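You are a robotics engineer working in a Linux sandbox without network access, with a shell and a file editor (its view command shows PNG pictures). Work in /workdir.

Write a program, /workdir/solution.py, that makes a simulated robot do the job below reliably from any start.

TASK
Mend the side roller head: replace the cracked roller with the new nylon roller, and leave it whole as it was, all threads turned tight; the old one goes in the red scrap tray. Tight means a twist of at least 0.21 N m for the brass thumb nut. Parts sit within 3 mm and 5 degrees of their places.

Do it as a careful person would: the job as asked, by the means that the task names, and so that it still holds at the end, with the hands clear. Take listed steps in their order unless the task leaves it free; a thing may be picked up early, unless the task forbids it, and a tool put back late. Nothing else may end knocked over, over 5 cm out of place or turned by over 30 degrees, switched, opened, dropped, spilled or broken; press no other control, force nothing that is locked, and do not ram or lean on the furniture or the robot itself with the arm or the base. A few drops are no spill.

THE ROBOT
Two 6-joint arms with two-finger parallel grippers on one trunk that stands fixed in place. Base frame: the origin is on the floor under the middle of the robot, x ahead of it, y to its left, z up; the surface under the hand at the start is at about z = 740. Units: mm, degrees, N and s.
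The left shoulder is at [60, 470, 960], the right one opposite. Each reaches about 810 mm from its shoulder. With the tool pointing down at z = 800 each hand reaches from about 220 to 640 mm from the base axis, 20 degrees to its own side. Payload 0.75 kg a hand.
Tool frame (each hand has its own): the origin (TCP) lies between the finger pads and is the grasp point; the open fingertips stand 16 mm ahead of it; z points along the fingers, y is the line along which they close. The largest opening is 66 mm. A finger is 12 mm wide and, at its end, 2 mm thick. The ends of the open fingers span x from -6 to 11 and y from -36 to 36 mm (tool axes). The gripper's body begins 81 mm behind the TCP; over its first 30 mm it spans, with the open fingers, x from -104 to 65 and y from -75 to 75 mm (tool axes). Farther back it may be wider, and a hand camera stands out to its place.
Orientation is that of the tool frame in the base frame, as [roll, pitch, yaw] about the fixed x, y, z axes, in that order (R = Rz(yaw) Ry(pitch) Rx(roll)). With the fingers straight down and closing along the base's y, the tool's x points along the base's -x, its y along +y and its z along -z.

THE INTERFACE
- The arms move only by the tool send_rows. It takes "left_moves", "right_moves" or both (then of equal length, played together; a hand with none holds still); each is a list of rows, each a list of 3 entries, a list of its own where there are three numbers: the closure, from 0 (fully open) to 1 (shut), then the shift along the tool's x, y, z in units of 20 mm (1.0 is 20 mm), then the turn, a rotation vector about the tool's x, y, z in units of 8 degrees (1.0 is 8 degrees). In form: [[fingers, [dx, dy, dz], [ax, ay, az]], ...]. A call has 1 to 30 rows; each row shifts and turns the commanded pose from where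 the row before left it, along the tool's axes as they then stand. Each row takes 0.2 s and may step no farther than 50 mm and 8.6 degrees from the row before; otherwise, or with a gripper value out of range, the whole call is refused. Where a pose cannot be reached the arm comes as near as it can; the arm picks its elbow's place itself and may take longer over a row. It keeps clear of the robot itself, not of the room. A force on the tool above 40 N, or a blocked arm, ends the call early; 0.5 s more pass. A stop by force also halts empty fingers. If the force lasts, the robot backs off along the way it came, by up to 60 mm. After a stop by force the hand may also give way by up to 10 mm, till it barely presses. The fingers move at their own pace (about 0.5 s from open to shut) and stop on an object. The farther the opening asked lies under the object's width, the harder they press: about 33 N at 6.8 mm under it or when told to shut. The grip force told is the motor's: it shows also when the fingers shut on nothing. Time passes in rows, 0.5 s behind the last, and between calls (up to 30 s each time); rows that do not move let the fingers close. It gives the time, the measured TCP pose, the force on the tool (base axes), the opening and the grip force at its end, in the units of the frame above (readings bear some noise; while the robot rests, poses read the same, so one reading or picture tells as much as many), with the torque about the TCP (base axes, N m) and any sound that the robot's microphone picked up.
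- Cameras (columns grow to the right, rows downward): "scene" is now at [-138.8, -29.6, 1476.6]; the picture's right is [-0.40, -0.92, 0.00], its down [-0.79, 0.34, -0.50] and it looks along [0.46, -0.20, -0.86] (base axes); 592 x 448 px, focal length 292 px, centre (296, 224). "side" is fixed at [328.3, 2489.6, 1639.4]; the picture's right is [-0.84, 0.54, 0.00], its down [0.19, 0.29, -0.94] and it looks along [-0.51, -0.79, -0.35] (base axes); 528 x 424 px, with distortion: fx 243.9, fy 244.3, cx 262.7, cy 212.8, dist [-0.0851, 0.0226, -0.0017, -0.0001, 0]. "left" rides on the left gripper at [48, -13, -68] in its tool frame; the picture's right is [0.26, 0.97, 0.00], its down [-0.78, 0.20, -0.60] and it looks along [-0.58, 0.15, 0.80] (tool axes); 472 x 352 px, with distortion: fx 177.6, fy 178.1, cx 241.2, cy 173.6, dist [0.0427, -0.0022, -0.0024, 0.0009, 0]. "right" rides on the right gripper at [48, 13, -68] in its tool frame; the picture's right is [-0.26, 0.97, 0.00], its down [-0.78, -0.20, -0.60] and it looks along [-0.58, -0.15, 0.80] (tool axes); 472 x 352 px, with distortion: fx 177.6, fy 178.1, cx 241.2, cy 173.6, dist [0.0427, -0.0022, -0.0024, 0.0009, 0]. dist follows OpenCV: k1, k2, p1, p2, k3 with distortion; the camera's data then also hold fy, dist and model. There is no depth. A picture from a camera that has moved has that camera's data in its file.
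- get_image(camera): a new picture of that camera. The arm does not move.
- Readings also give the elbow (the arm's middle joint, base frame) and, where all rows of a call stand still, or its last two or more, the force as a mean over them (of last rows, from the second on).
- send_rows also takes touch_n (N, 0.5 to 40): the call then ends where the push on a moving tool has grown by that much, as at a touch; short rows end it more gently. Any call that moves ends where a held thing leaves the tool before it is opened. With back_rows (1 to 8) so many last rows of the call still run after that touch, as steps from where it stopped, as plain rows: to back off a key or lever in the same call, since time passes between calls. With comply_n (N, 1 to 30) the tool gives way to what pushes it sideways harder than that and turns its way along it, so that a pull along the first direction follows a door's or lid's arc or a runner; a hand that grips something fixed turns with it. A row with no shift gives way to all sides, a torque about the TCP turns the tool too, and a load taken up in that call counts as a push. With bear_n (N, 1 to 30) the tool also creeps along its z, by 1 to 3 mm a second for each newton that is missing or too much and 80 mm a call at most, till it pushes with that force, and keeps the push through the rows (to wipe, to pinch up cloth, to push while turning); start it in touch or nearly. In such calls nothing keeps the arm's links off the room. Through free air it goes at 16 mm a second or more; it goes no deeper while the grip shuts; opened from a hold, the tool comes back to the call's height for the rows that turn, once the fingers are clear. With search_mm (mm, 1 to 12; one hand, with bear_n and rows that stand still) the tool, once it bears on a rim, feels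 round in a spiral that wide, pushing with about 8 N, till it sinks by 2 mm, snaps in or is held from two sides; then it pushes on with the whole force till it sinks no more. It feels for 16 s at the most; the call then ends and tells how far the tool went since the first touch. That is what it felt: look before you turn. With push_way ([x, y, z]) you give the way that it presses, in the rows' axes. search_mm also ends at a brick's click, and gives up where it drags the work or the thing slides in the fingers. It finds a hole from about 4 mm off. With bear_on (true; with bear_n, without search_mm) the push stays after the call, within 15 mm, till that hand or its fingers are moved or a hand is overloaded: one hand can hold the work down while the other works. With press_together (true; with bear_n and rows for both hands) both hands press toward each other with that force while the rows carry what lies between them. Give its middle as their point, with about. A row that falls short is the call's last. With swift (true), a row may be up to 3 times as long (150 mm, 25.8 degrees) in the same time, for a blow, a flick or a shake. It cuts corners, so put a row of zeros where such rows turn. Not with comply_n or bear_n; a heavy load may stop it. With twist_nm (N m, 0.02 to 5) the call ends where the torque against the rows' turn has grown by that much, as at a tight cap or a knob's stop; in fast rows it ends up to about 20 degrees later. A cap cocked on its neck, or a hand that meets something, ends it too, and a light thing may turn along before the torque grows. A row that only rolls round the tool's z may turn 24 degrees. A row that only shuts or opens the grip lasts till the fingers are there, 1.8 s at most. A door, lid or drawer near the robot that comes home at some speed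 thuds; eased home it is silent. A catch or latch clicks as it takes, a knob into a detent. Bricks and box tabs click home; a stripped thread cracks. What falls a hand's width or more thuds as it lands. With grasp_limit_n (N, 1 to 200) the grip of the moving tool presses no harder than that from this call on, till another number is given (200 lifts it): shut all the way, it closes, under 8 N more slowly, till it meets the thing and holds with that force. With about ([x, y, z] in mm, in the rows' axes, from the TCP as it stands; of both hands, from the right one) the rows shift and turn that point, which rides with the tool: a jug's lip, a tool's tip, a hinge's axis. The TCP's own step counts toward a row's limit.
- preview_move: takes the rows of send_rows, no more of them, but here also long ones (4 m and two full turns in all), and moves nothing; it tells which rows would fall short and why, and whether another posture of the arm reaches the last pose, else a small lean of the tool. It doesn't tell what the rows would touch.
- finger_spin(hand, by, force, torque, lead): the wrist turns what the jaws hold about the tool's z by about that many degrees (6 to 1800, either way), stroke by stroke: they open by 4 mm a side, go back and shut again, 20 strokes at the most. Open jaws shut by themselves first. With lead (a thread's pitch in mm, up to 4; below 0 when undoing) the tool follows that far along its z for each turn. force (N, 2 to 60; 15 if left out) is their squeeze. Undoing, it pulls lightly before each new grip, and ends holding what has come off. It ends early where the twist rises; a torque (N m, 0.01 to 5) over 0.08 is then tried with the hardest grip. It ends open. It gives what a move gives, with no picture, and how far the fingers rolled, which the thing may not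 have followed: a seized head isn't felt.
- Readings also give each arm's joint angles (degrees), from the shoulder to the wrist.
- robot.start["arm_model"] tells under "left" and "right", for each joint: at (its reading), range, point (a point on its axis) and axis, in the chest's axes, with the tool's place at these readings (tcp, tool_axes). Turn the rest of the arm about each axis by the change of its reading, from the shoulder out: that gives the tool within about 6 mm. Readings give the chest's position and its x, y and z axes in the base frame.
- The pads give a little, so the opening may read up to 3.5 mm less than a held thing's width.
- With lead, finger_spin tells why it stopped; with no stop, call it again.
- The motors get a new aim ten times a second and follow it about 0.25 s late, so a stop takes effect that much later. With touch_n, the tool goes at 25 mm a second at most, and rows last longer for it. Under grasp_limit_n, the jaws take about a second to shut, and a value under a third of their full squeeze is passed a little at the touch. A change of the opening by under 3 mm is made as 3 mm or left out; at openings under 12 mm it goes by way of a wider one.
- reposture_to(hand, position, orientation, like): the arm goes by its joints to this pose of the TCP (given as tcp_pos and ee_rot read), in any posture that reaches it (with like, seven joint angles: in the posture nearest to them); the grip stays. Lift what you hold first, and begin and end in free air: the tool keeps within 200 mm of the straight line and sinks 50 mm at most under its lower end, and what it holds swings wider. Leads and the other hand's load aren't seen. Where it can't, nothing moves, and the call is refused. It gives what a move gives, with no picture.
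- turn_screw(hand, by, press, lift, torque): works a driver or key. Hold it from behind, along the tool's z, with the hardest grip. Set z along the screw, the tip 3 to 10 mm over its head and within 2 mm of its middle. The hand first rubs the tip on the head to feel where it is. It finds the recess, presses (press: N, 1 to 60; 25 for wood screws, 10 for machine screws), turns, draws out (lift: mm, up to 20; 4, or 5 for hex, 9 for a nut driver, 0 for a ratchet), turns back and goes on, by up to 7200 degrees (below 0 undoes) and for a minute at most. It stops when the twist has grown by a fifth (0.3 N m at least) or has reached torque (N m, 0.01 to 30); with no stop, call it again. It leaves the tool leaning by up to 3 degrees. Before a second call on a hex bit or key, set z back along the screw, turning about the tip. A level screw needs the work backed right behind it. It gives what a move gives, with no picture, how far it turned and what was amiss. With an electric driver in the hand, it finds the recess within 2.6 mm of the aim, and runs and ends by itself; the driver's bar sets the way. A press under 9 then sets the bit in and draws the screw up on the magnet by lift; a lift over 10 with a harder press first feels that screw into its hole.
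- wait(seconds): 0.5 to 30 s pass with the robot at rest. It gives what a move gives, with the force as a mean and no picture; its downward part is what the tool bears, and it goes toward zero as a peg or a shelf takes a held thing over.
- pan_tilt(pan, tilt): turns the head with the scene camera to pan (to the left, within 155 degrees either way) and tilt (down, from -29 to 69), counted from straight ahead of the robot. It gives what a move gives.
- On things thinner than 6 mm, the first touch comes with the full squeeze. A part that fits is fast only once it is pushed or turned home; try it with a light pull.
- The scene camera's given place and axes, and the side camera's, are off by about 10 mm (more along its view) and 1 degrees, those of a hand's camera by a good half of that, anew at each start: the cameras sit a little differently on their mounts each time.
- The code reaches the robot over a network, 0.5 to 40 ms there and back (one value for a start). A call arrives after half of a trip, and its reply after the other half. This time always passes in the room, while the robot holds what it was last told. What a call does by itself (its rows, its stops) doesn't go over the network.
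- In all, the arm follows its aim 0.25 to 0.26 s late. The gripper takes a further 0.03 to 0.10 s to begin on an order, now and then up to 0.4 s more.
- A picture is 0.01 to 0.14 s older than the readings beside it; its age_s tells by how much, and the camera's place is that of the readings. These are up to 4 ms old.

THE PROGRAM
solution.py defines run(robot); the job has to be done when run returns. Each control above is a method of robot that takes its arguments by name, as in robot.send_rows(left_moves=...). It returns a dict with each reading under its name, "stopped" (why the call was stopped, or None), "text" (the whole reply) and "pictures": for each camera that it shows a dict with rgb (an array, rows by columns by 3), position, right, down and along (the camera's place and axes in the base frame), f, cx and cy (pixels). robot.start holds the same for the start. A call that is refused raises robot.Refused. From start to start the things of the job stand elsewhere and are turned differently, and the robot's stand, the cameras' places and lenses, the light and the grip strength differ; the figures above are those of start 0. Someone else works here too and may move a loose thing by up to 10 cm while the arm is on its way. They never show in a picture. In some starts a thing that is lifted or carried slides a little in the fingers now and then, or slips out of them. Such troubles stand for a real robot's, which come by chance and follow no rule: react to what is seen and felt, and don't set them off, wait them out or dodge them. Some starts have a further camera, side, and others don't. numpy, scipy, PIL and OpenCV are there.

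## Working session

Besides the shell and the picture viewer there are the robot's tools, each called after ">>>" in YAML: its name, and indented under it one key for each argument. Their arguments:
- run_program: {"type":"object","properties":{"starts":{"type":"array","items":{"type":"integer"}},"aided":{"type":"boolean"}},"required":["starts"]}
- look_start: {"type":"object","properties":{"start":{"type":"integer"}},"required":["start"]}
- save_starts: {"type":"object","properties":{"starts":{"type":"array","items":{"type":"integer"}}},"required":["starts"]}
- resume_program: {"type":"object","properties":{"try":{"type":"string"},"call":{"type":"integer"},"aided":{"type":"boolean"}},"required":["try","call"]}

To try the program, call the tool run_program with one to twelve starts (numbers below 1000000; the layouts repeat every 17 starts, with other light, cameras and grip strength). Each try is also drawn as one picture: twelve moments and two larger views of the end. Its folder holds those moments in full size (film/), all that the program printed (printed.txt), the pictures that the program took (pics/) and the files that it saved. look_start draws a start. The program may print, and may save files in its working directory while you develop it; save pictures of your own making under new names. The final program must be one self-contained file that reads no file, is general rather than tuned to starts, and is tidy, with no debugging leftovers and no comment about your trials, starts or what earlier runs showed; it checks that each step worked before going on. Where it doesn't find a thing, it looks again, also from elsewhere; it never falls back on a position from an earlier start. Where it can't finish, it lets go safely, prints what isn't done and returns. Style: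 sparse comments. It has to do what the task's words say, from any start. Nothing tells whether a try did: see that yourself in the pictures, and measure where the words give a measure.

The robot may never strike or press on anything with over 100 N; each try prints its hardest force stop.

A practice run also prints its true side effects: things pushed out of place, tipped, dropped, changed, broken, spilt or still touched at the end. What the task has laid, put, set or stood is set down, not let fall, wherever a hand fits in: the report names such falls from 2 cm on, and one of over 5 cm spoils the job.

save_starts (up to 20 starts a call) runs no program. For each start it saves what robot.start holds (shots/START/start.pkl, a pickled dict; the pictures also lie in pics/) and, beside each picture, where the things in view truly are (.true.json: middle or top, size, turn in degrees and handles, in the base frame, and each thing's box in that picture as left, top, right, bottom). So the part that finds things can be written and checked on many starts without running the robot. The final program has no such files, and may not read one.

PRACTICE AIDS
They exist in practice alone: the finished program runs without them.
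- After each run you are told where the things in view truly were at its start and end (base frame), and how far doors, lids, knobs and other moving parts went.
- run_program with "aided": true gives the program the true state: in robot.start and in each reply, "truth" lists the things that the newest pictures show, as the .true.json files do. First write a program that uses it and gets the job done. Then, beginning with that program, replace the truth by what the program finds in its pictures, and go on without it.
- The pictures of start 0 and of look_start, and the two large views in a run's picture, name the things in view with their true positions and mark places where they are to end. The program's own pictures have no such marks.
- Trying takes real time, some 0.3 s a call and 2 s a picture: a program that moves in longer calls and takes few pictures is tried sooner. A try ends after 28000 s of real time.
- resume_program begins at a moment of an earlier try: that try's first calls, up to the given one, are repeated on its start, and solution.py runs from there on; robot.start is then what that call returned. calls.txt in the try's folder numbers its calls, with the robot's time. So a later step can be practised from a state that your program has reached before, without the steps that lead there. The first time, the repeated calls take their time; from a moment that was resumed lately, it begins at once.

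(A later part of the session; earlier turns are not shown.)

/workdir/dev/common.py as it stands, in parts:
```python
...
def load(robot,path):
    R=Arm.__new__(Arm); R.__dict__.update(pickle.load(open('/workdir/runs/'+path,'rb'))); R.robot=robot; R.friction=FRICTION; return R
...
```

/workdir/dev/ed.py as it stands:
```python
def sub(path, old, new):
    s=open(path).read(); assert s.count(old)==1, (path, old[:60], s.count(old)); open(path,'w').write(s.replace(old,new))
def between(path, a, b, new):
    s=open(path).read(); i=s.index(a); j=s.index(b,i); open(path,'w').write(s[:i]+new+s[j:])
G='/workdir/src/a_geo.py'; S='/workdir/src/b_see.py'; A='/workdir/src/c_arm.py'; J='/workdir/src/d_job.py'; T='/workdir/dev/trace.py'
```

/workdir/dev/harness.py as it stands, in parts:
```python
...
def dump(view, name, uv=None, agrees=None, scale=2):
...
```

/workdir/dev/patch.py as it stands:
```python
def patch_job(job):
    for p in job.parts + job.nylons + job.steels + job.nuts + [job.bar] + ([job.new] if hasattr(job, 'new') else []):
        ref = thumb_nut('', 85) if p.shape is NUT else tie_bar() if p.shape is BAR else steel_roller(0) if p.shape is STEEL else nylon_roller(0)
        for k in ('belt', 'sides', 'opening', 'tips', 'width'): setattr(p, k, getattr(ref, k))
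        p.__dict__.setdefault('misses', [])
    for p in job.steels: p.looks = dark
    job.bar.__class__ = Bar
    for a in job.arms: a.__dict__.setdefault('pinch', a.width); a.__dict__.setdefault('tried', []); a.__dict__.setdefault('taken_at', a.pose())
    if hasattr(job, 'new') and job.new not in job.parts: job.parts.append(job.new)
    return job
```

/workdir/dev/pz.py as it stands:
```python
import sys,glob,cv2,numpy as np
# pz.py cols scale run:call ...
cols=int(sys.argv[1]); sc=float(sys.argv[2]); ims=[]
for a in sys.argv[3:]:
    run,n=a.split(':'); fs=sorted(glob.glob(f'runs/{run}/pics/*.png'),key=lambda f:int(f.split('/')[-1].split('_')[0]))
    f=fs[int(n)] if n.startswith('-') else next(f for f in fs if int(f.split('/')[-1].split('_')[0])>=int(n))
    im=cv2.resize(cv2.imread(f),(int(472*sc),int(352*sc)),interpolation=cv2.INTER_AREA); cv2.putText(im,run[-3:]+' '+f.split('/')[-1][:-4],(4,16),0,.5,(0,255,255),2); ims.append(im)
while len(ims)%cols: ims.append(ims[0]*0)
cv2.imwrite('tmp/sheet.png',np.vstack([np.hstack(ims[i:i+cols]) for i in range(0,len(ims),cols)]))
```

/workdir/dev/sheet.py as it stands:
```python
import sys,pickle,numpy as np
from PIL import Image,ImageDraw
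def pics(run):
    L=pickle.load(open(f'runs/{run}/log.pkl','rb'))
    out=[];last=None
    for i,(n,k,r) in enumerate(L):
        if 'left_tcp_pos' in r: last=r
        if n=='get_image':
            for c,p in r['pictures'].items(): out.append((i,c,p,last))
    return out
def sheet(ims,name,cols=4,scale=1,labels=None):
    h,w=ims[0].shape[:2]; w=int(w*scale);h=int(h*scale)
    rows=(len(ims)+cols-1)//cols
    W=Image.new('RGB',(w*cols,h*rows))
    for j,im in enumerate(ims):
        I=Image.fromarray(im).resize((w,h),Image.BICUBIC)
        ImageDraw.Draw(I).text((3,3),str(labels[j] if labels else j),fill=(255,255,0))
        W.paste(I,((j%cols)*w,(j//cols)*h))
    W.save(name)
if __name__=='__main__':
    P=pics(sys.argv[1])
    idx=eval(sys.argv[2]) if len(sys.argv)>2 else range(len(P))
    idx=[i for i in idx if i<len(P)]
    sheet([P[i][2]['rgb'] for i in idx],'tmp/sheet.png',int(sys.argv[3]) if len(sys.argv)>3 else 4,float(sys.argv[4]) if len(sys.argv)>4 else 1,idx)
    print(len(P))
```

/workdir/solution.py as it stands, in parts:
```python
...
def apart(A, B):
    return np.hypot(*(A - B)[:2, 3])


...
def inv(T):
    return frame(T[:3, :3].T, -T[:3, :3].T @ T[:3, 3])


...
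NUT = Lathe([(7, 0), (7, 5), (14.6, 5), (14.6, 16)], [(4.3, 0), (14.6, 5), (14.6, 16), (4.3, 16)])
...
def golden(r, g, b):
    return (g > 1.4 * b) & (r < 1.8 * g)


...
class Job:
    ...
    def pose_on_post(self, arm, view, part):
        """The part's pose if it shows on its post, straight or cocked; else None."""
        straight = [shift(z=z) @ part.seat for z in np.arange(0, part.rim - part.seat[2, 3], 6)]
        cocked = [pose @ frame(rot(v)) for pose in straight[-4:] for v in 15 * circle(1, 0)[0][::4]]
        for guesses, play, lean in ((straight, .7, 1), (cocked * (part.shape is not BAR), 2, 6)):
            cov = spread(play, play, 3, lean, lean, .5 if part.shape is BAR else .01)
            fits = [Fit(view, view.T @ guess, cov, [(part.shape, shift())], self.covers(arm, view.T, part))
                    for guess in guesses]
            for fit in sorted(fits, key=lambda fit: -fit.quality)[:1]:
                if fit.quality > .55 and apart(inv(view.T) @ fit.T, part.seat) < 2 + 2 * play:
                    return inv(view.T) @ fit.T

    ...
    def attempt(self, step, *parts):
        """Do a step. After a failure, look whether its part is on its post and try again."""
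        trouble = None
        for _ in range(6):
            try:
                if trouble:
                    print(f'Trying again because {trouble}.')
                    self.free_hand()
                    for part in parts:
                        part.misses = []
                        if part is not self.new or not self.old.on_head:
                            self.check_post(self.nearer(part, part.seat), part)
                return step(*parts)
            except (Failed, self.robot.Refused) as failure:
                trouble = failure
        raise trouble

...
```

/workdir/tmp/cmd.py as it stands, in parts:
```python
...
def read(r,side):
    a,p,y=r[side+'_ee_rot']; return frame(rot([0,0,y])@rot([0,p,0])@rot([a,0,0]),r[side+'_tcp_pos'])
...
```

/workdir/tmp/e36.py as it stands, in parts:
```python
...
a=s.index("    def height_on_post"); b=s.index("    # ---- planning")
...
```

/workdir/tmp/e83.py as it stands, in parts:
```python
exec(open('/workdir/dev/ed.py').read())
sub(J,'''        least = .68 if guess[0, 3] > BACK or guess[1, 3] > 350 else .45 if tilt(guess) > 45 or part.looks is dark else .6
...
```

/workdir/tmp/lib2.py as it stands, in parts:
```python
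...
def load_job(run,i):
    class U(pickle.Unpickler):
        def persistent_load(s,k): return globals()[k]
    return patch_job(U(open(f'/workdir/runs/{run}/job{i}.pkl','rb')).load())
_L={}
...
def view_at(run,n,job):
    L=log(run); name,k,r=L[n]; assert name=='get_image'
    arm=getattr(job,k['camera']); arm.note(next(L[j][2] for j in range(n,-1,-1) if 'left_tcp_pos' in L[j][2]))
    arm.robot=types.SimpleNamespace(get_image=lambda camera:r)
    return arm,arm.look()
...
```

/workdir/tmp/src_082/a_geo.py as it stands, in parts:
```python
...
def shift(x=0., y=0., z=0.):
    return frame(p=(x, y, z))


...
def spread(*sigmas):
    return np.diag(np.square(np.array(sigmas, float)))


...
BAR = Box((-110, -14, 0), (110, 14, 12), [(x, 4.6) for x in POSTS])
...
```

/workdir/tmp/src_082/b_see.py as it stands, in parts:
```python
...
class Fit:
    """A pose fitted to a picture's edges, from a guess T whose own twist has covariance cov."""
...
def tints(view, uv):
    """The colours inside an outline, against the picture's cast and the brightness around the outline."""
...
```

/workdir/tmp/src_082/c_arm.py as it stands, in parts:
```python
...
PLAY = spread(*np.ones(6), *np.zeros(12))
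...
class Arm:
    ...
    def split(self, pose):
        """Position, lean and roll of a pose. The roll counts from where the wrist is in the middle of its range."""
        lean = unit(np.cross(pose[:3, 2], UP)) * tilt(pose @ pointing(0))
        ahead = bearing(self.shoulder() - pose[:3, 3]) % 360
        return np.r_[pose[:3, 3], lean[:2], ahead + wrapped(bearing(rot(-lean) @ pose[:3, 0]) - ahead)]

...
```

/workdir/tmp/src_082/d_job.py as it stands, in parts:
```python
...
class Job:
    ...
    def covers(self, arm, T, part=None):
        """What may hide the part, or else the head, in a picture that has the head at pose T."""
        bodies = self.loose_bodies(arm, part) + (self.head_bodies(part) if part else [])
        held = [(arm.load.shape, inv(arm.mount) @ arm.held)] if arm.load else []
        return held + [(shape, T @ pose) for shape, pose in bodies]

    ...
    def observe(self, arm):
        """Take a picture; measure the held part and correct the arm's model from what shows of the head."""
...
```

```bash
cd /workdir; cp -r src tmp/src_083; ls runs/083_start166/pics | tail -8; python dev/pz.py 3 1 083_start166:-1 083_start166:-2 083_start166:-3 083_start165:-1 083_start170:-1 083_start167:-1; sed -n '280,470p' runs/083_start170/calls.txt | awk '{printf "%s ", $0; if(NR%6==0) print ""}' | cut -c1-200; ls runs/083_start170/pics | tail -90 | tr '\n' ' '
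```

```text
439_left.json
439_left.png
452_left.json
452_left.png
455_left.json
455_left.png
490_left.json
490_left.png
280 469.7 s get_image 281 471.0 s send_rows 282 471.0 s get_image 283 471.8 s send_rows 284 472.7 s send_rows 285 473.6 s send_rows 
286 474.5 s send_rows 287 475.4 s send_rows 288 476.4 s send_rows 289 478.7 s send_rows 290 479.6 s send_rows 291 483.3 s send_rows 
292 484.4 s send_rows 293 485.6 s send_rows 294 486.7 s send_rows 295 487.8 s send_rows 296 493.5 s send_rows 297 493.6 s get_image 
298 495.3 s send_rows 299 495.3 s get_image 300 498.1 s send_rows 301 499.2 s send_rows 302 499.2 s get_image 303 500.5 s send_rows 
304 500.5 s get_image 305 501.5 s send_rows 306 502.4 s send_rows 307 503.4 s send_rows 308 504.3 s send_rows 309 505.2 s send_rows 
310 507.3 s send_rows 311 508.2 s send_rows 312 511.9 s send_rows 313 513.0 s send_rows 314 514.2 s send_rows 315 515.3 s send_rows 
316 516.4 s send_rows 317 522.1 s send_rows 318 522.1 s get_image 319 523.9 s send_rows 320 523.9 s get_image 321 526.6 s send_rows 
322 527.7 s send_rows 323 527.7 s get_image 324 528.9 s send_rows 325 528.9 s get_image 326 529.7 s send_rows 327 530.6 s send_rows 
328 531.5 s send_rows 329 532.5 s send_rows 330 533.4 s send_rows 331 534.3 s send_rows 332 536.6 s send_rows 333 537.5 s send_rows 
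334 541.4 s send_rows 335 542.5 s send_rows 336 543.7 s send_rows 337 544.8 s send_rows 338 545.9 s send_rows 339 551.6 s send_rows 
340 551.6 s get_image 341 553.6 s send_rows 342 553.6 s get_image 343 556.4 s send_rows 344 557.3 s send_rows 345 557.3 s get_image 
346 558.5 s send_rows 347 558.5 s get_image 348 559.3 s send_rows 349 560.2 s send_rows 350 561.2 s send_rows 351 562.1 s send_rows 
352 563.0 s send_rows 353 565.1 s send_rows 354 566.0 s send_rows 355 569.7 s send_rows 356 570.9 s send_rows 357 571.8 s send_rows 
358 572.9 s send_rows 359 574.2 s send_rows 360 580.0 s send_rows 361 580.0 s get_image 362 581.7 s send_rows 363 581.7 s get_image 
364 583.8 s send_rows 365 583.8 s get_image 366 586.3 s send_rows 367 586.3 s get_image 368 609.9 s send_rows 369 609.9 s get_image 
370 631.0 s send_rows 371 631.0 s get_image 372 635.4 s send_rows 373 636.5 s send_rows 374 636.5 s get_image 375 637.7 s send_rows 
376 639.0 s send_rows 377 640.1 s send_rows 378 641.5 s send_rows 379 641.5 s get_image 380 646.0 s send_rows 381 646.0 s get_image 
382 647.4 s send_rows 383 649.1 s send_rows 384 650.2 s send_rows 385 651.5 s send_rows 386 655.9 s send_rows 387 655.9 s get_image 
388 660.5 s send_rows 389 666.2 s send_rows 390 667.2 s send_rows 391 667.2 s get_image 392 668.2 s send_rows 393 669.8 s send_rows 
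394 670.9 s send_rows 395 672.2 s send_rows 396 672.2 s get_image 397 688.4 s send_rows 398 688.4 s get_image 399 689.7 s send_rows 
400 690.9 s send_rows 401 692.1 s send_rows 402 693.2 s send_rows 403 694.3 s send_rows 404 695.8 s send_rows 405 701.4 s send_rows 
406 705.5 s send_rows 407 705.5 s get_image 408 709.5 s send_rows 409 710.4 s send_rows 410 710.4 s get_image 411 711.6 s send_rows 
412 712.9 s send_rows 413 714.0 s send_rows 414 715.4 s send_rows 415 715.4 s get_image 416 720.3 s send_rows 417 720.4 s get_image 
418 721.4 s send_rows 419 721.4 s get_image 420 722.4 s send_rows 421 723.3 s send_rows 422 724.2 s send_rows 423 725.1 s send_rows 
424 726.0 s send_rows 425 727.0 s send_rows 426 728.6 s send_rows 427 729.7 s send_rows 428 731.2 s send_rows 429 732.5 s send_rows 
430 733.5 s send_rows 431 733.5 s get_image 432 734.9 s send_rows 433 734.9 s get_image 434 735.7 s send_rows 435 736.6 s send_rows 
436 737.5 s send_rows 437 738.4 s send_rows 438 739.3 s send_rows 439 740.3 s send_rows 440 742.6 s send_rows 441 746.3 s send_rows 
442 749.8 s send_rows 443 750.7 s send_rows 444 751.6 s send_rows 445 755.4 s send_rows 446 759.1 s send_rows 447 762.8 s send_rows 
448 766.4 s send_rows 449 767.3 s send_rows 450 771.0 s send_rows 451 774.7 s send_rows 452 778.5 s send_rows 453 782.3 s send_rows 
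454 789.0 s send_rows 455 791.9 s send_rows 456 795.6 s send_rows 457 802.5 s send_rows 458 804.1 s send_rows 459 805.2 s send_rows 
460 806.1 s send_rows 461 808.0 s send_rows 462 809.1 s send_rows 463 810.0 s send_rows 464 811.2 s send_rows 465 812.5 s send_rows 
466 814.6 s send_rows 467 814.6 s get_image 468 817.9 s send_rows 469 821.2 s send_rows 470 821.2 s get_image 
314_right.json 314_right.png 317_right.json 317_right.png 320_right.json 320_right.png 322_right.json 322_right.png 338_right.json 338_right.png 340_right.json 340_right.png 343_right.json 343_right.png 345_right.json 345_right.png 360_right.json 360_right.png 362_right.json 362_right.png 365_right.json 365_right.png 367_right.json 367_right.png 383_right.json 383_right.png 385_right.json 385_right.png 388_right.json 388_right.png 390_right.json 390_right.png 404_right.json 404_right.png 407_right.json 407_right.png 409_right.json 409_right.png 411_right.json 411_right.png 413_right.json 413_right.png 416_right.json 416_right.png 419_right.json 419_right.png 424_right.json 424_right.png 426_right.json 426_right.png 432_right.json 432_right.png 437_left.json 437_left.png 442_left.json 442_left.png 444_left.json 444_left.png 454_right.json 454_right.png 457_right.json 457_right.png 462_right.json 462_right.png 464_right.json 464_right.png 466_right.json 466_right.png 478_right.json 478_right.png 480_right.json 480_right.png 516_right.json 516_right.png 520_left.json 520_left.png 523_left.json 523_left.png 528_left.json 528_left.png 530_left.json 530_left.png 532_left.json 532_left.png 542_left.json 542_left.png 544_left.json 544_left.png 583_left.json 583_left.png 
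```

View /workdir/tmp/sheet.png

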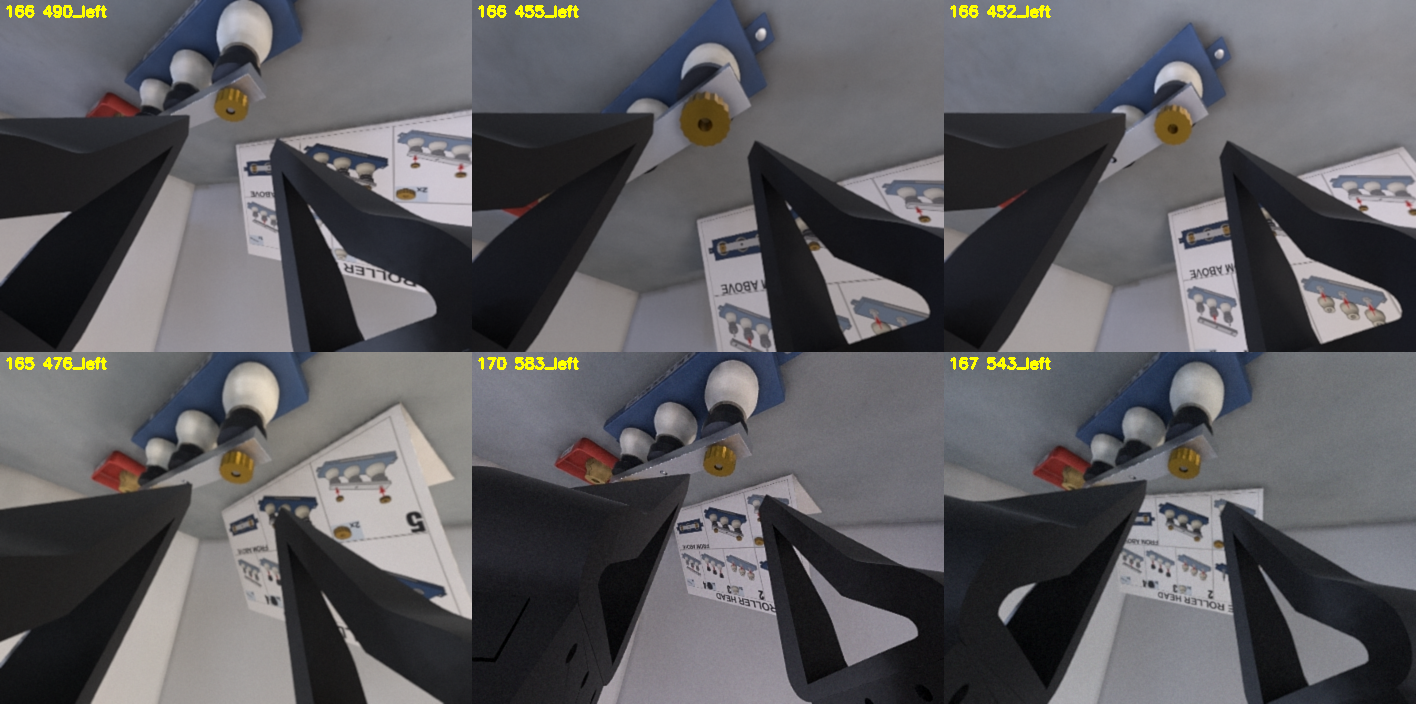

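```bash
cd /workdir; ls runs/083_start166/pics/*right.png | tail -3; ls runs/083_start170/pics/*.png | sed 's/.*\///;s/_.*//' | tr '\n' ' ' | cut -c300-; N=$(ls runs/083_start166/pics/*right.png | tail -1 | sed 's/.*\///;s/_.*//'); python dev/pz.py 4 0.8 083_start166:$N 083_start170:285 083_start170:290 083_start170:295 083_start170:298 083_start170:314 083_start170:317 083_start170:320 083_start170:322 083_start170:338 083_start170:345 083_start170:360 083_start170:383 083_start170:390 083_start170:404 083_start170:407
```

```text
runs/083_start166/pics/383_right.png
runs/083_start166/pics/385_right.png
runs/083_start166/pics/424_right.png
 409 411 413 416 419 424 426 432 437 442 444 454 457 462 464 466 478 480 516 520 523 528 530 532 542 544 583 
```

View /workdir/tmp/sheet.png

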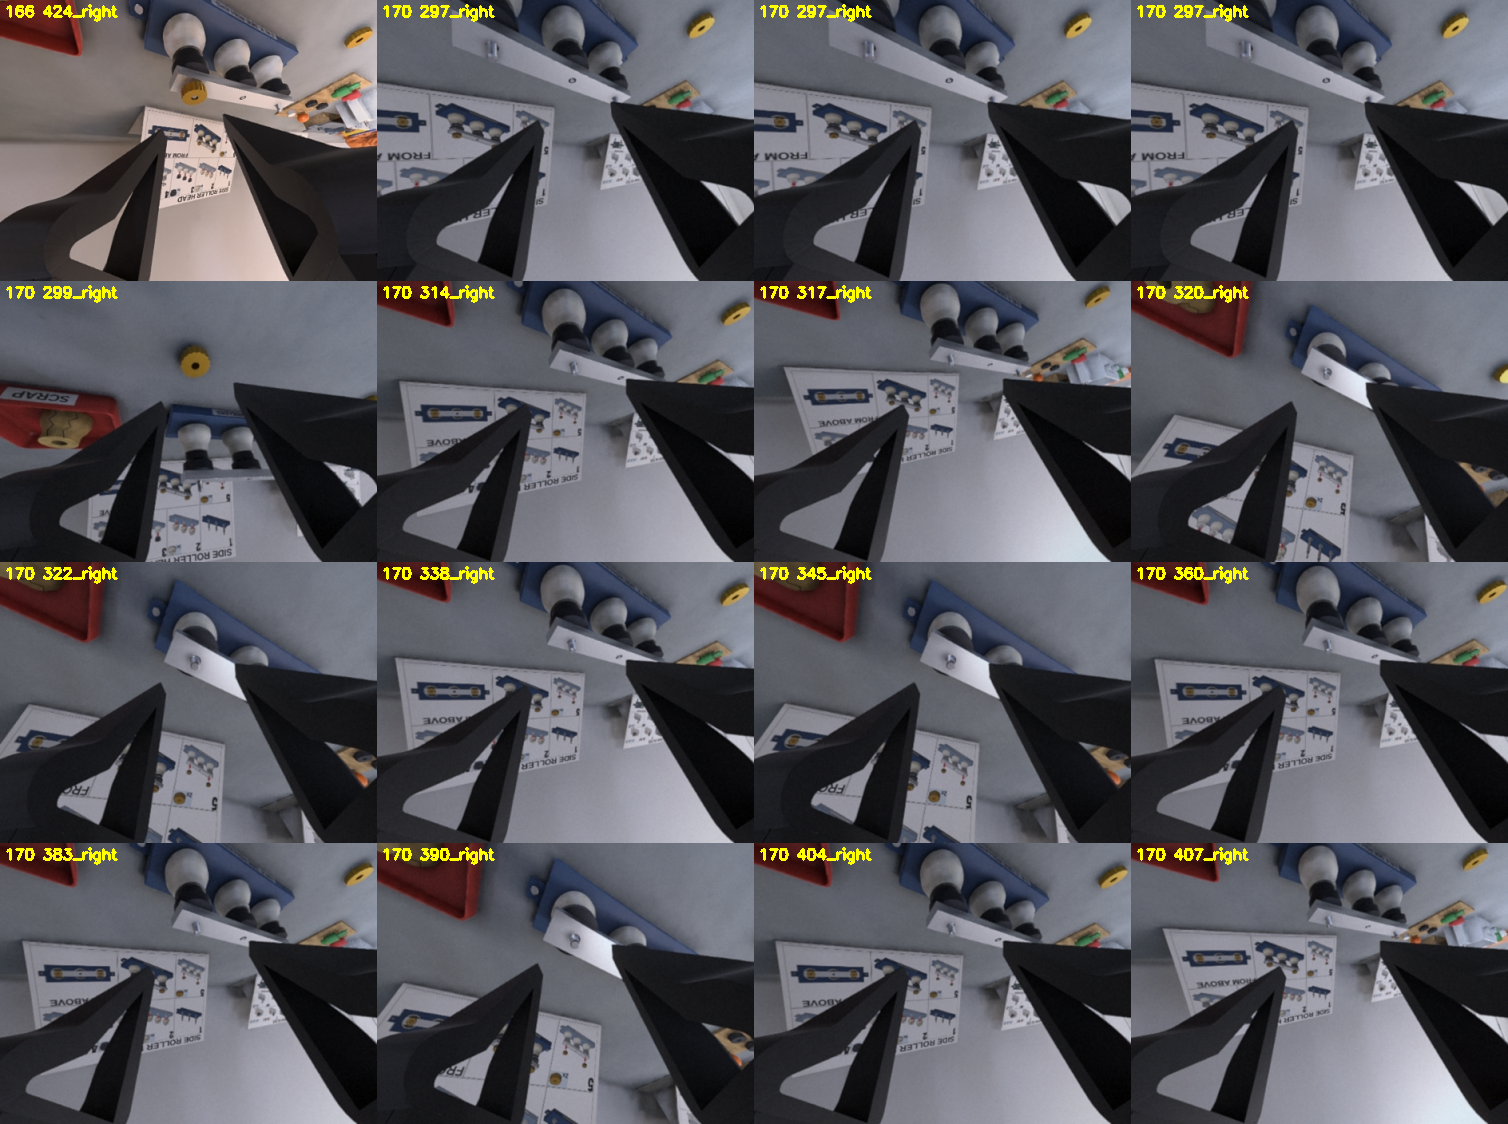

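```bash
cd /workdir; cat > tmp/ps.py <<'E'
import os
os.environ['OMP_NUM_THREADS']=os.environ['OPENBLAS_NUM_THREADS']='1'
exec(open('/workdir/tmp/lib2.py').read())
import re,collections
out=collections.defaultdict(list); t0=time.time()
for f in sorted(glob.glob('/workdir/runs/0[4-8]*/out.txt'))[::-1][int(sys.argv[1])::2]:
    run=f.split('/')[-2]; cp=None; _L.clear()
    if time.time()-t0>480: break
    if not os.path.exists(f[:-7]+'log.pkl'): continue
    for l in open(f):
        m=re.search(r'checkpoint (\S+) call',l)
        if m: cp=m[1]
        m=re.search(r'^\[(\d+) .*pose_on_post [LR] view\S* ([a-z ]+) -> (None|\[)',l)
        if not m or cp in (None,'0'): continue
        try:
            job=load_job(run,cp); part=next(p for p in [job.steel,job.new,job.old,job.bar]+job.nuts if p.name==m[2])
            n=int(m[1]); arm,view=view_at(run,n,job); arm.load=None; arm.cov=arm.cov+PLAY
            view=job.observe(arm)
            if not view.anchored: continue
            straight=[shift(z=z)@part.seat for z in np.arange(0,part.rim-part.seat[2,3],6)]
            fit=max((Fit(view,view.T@g,spread(.7,.7,3,1,1,.5 if part.shape is BAR else .01),[(part.shape,shift())],job.covers(arm,view.T,part)) for g in straight),key=lambda f:f.quality)
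            out['nut' if 'nut' in m[2] else m[2],m[3]!='None'].append((round(fit.quality,2),round(part.looks(*tints(view,fit.uv).T).mean(),2),run,n))
        except Exception as e: pass
pickle.dump(dict(out),open(f'/workdir/tmp/ps{sys.argv[1]}.pkl','wb'))
E
timeout 560 python tmp/ps.py 0 & timeout 560 python tmp/ps.py 1; wait; python - <<'E'
import pickle,collections,numpy as np
o=collections.defaultdict(list)
for i in (0,1):
    for k,v in pickle.load(open(f'/workdir/tmp/ps{i}.pkl','rb')).items(): o[k]+=v
for k,v in sorted(o.items()):
    q=np.sort([a[0] for a in v]); c=np.sort([a[1] for a in v]); s=slice(0,8) if k[1] else slice(-8,None)
    print(k,len(q),'q',q[s],'colour',c[s])
    if k[1]: print('     ',[a for a in v if a[1]<.4][:8])
E
```

```text
('cracked roller', True) 1 q [0.86] colour [1.]
      []
('new nylon roller', False) 6 q [0.11 0.13 0.15 0.18 0.19 0.29] colour [0.22 0.29 0.3  0.32 0.38 0.47]
('new nylon roller', True) 33 q [0.79 0.79 0.86 0.88 0.88 0.89 0.89 0.89] colour [0.   0.   0.   0.   0.   0.01 1.   1.  ]
      [(np.float64(0.9), np.float64(0.0), '069_start81', 268), (np.float64(0.86), np.float64(0.0), '069_start82', 647), (np.float64(0.92), np.float64(0.0), '060_start75', 297), (np.float64(0.88), np.float64(0.0), '060_start68', 830), (np.float64(0.89), np.float64(0.0), '051_start51', 924), (np.float64(0.79), np.float64(0.01), '051_start48', 320)]
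('nut', False) 91 q [0.37 0.37 0.38 0.39 0.39 0.4  0.42 0.42] colour [0.   0.   0.   0.   0.   0.1  0.11 0.13]
('nut', True) 59 q [0.13 0.33 0.35 0.42 0.78 0.79 0.8  0.8 ] colour [0. 0. 0. 0. 1. 1. 1. 1.]
      [(np.float64(0.13), np.float64(0.0), '069_start86', 482), (np.float64(0.35), np.float64(0.0), '060_start75', 454), (np.float64(0.42), np.float64(0.0), '060_start68', 870), (np.float64(0.33), np.float64(0.0), '060_start68', 891)]
('steel roller', False) 57 q [0.37 0.38 0.38 0.39 0.39 0.4  0.41 0.42] colour [0.81 0.82 0.82 0.82 0.83 0.96 0.98 0.99]
('steel roller', True) 29 q [0.62 0.63 0.64 0.67 0.67 0.69 0.69 0.69] colour [0.98 0.99 0.99 0.99 0.99 0.99 0.99 0.99]
      []
('tie bar', False) 49 q [0.27 0.27 0.27 0.29 0.29 0.29 0.32 0.32] colour [1. 1. 1. 1. 1. 1. 1. 1.]
```

```bash
cd /workdir; for a in 069_start86:482 060_start75:454 060_start68:870 060_start68:891; do grep -h "^\[${a#*:} .*pose_on_post" runs/${a%:*}/out.txt | cut -c1-220; done; python - <<'E'
import cv2,numpy as np,json
ims=[cv2.resize(cv2.imread(f'runs/{s}/v{n:03d}.jpg'),(708,528)) for s,n in (('069_start86',482),('060_start75',454),('060_start68',870),('060_start68',891))]
cv2.imwrite('/workdir/tmp/sheet.png',np.vstack([np.hstack(ims[:2]),np.hstack(ims[2:])]))
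E
```

```text
[482 t=955 r=992] pose_on_post R view right thumb nut -> [  0.9 -85.5 120.8] tilt27.0 part q0.55 n121 x[-0.  -0.1  3.9 -4.4 12.7 -0. ] | part q0.28 n112 x[ 0.1  0.3  3.8  0.2 -1.  -0. ] | part q0.24 n112 x[0.5 0.2 5.3 0.
[454 t=936 r=805] pose_on_post R view right thumb nut -> [  0.2 -85.2 117.1] tilt26.9 part q0.57 n123 x[ 0.2 -0.2  0.2 -5.  12.7 -0. ] | part q0.39 n111 x[-0.2  0.2  0.5  2.8  0.2 -0. ] | part q0.36 n112 x[ 0.9 -0.7  4.7
[870 t=1626 r=1205] pose_on_post R view right thumb nut -> [ -0.5 -85.5 108.1] tilt28.2 part q0.61 n121 x[ 0.2 -0.7 -2.9 -9.1 13.6 -0. ] | part q0.40 n105 x[ 0.1  0.1  2.5 -0.1  0.1  0. ] | part q0.40 n105 x[ 1.1 -0.9  1
[891 t=1655 r=1219] pose_on_post R view right thumb nut -> [ -0.1 -85.4 108.5] tilt28.1 part q0.59 n121 x[ 0.5 -0.6 -2.4 -9.  13.6  0. ] | part q0.37 n104 x[ 1.1 -0.9  1.6 -0.7  4.4  0. ] | part q0.36 n106 x[ 0.1  0.   1
```

View /workdir/tmp/sheet.png

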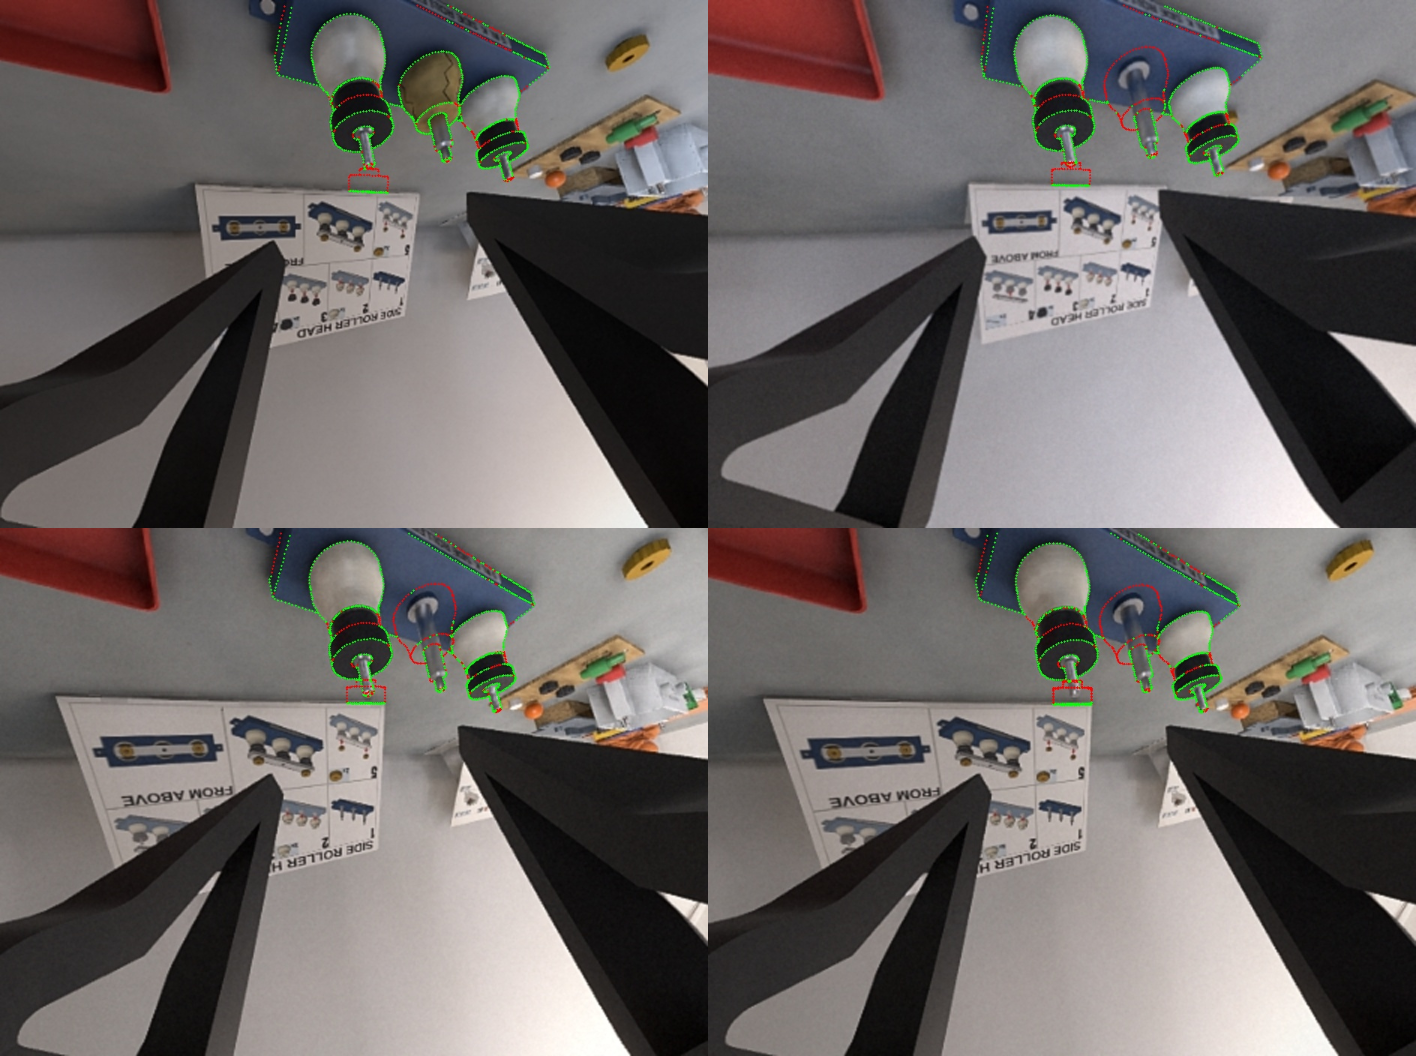

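```bash
cd /workdir; cat > tmp/e84.py <<'E'
exec(open('/workdir/dev/ed.py').read())
sub(J,'''        """The part's pose if it shows on its post, straight or cocked; else None."""''',
'''        """The part's pose if it shows on its post, straight or cocked; else None.

        Seen from the side, a nut fits any straight line behind it, so it has to show its colour too."""''')
sub(J,'''                if fit.quality > .55 and apart(inv(view.T) @ fit.T, part.seat) < 2 + 2 * play:
''','''                if (fit.quality > .55 and apart(inv(view.T) @ fit.T, part.seat) < 2 + 2 * play
                        and (part.shape is not NUT or golden(*tints(view, fit.uv).T).mean() > .4)):
''')
sub(J,'''        trouble = None
        for _ in range(6):''','''        trouble = None
        for _ in range(8):''')
E
python tmp/e84.py; cat src/*.py > solution.py; awk 'length>120' solution.py | wc -l; python -c "import ast;ast.parse(open('solution.py').read())"; cp solution.py tmp/solution_084.py; cp -r src tmp/src_084; grep -n "def pose_on_post" -A18 solution.py
```

```text
0
1277:    def pose_on_post(self, arm, view, part):
1278-        """The part's pose if it shows on its post, straight or cocked; else None.
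1279-
1280-        Seen from the side, a nut fits any straight line behind it, so it has to show its colour too."""
1281-        straight = [shift(z=z) @ part.seat for z in np.arange(0, part.rim - part.seat[2, 3], 6)]
1282-        cocked = [pose @ frame(rot(v)) for pose in straight[-4:] for v in 15 * circle(1, 0)[0][::4]]
1283-        for guesses, play, lean in ((straight, .7, 1), (cocked * (part.shape is not BAR), 2, 6)):
1284-            cov = spread(play, play, 3, lean, lean, .5 if part.shape is BAR else .01)
1285-            fits = [Fit(view, view.T @ guess, cov, [(part.shape, shift())], self.covers(arm, view.T, part))
1286-                    for guess in guesses]
1287-            for fit in sorted(fits, key=lambda fit: -fit.quality)[:1]:
1288-                if (fit.quality > .55 and apart(inv(view.T) @ fit.T, part.seat) < 2 + 2 * play
1289-                        and (part.shape is not NUT or golden(*tints(view, fit.uv).T).mean() > .4)):
1290-                    return inv(view.T) @ fit.T
1291-
1292-    def check_post(self, arm, part):
1293-        """Look whether the part is on its post. True if it sits right down on its seat."""
1294-        for distance, lean in ((110, 35), (150, 45)):
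1295-            self.travel(arm, arm.vantage(part.seat[:3, 3] * [1, 1, 0] + 100 * UP, distance, lean))
```

>>> run_program:
  starts: [170]

```text
start 170: the program ran to its end; ended at 720 s after 387 calls; force stops 0; side effects: none; picture: runs/084_start170/film.png
truly, at the start (base frame, mm): nylon roller middle [450.0, 65.0, 784.0], turned -90.0 degrees; steel roller middle [450.0, 65.0, 818.0], turned -90.0 degrees; nylon roller middle [344.0, 52.0, 760.0], turned 110.0 degrees; steel roller middle [450.0, -20.0, 818.0], turned -90.0 degrees; nylon roller middle [450.0, -105.0, 784.0], turned -90.0 degrees; steel roller middle [450.0, -105.0, 818.0], turned -90.0 degrees; tie bar middle [450.0, -20.0, 839.0], turned -90.0 degrees; brass thumb nut middle [450.0, 65.0, 853.0], turned -90.0 degrees; brass thumb nut middle [450.0, -105.0, 853.0], turned -90.0 degrees; cracked roller middle [450.0, -20.0, 784.0], turned -90.0 degrees; former scrap top [465.0, -295.0, 744.0], turned -90.0 degrees; red scrap tray middle [465.0, -295.0, 755.0], turned -90.0 degrees; hose spigot middle [433.0, 386.0, 765.0], turned -90.0 degrees; black thumb nut middle [510.0, 386.0, 756.0], turned 90.0 degrees
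truly, at the end (base frame, mm): nylon roller middle [450.0, 65.0, 784.0], turned -90.0 degrees; steel roller middle [450.0, 65.0, 818.0], turned -90.0 degrees; nylon roller middle [450.0, -20.0, 784.0], turned 96.0 degrees; steel roller middle [450.0, -20.0, 818.0], turned -58.0 degrees; nylon roller middle [450.0, -105.0, 784.0], turned -90.0 degrees; steel roller middle [450.0, -105.0, 818.0], turned -90.0 degrees; tie bar middle [450.0, -19.0, 839.0], turned -90.0 degrees; brass thumb nut middle [450.0, 65.0, 853.0], turned 126.0 degrees; brass thumb nut middle [450.0, -105.0, 853.0], turned 125.0 degrees; cracked roller middle [464.0, -294.0, 764.0], turned -111.0 degrees; former scrap top [465.0, -295.0, 744.0], turned -90.0 degrees; hose spigot middle [433.0, 386.0, 765.0], turned -90.0 degrees; drain plug middle [443.0, 458.0, 765.0], turned -90.0 degrees; red scrap tray middle [465.0, -295.0, 755.0], turned -90.0 degrees; black thumb nut middle [510.0, 386.0, 756.0], turned 90.0 degrees; black thumb nut middle [510.0, 458.0, 756.0], turned 90.0 degrees
The roller is replaced and the head is whole again.
```

```bash
cd /workdir; cmp solution.py tmp/solution_084.py && echo same; cat src/*.py | cmp - solution.py && echo clean; wc -l solution.py; ls runs | tail -5
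```

```text
same
clean
1803 solution.py
083_start170
083_start171
083_start172
083_start173
084_start170
```

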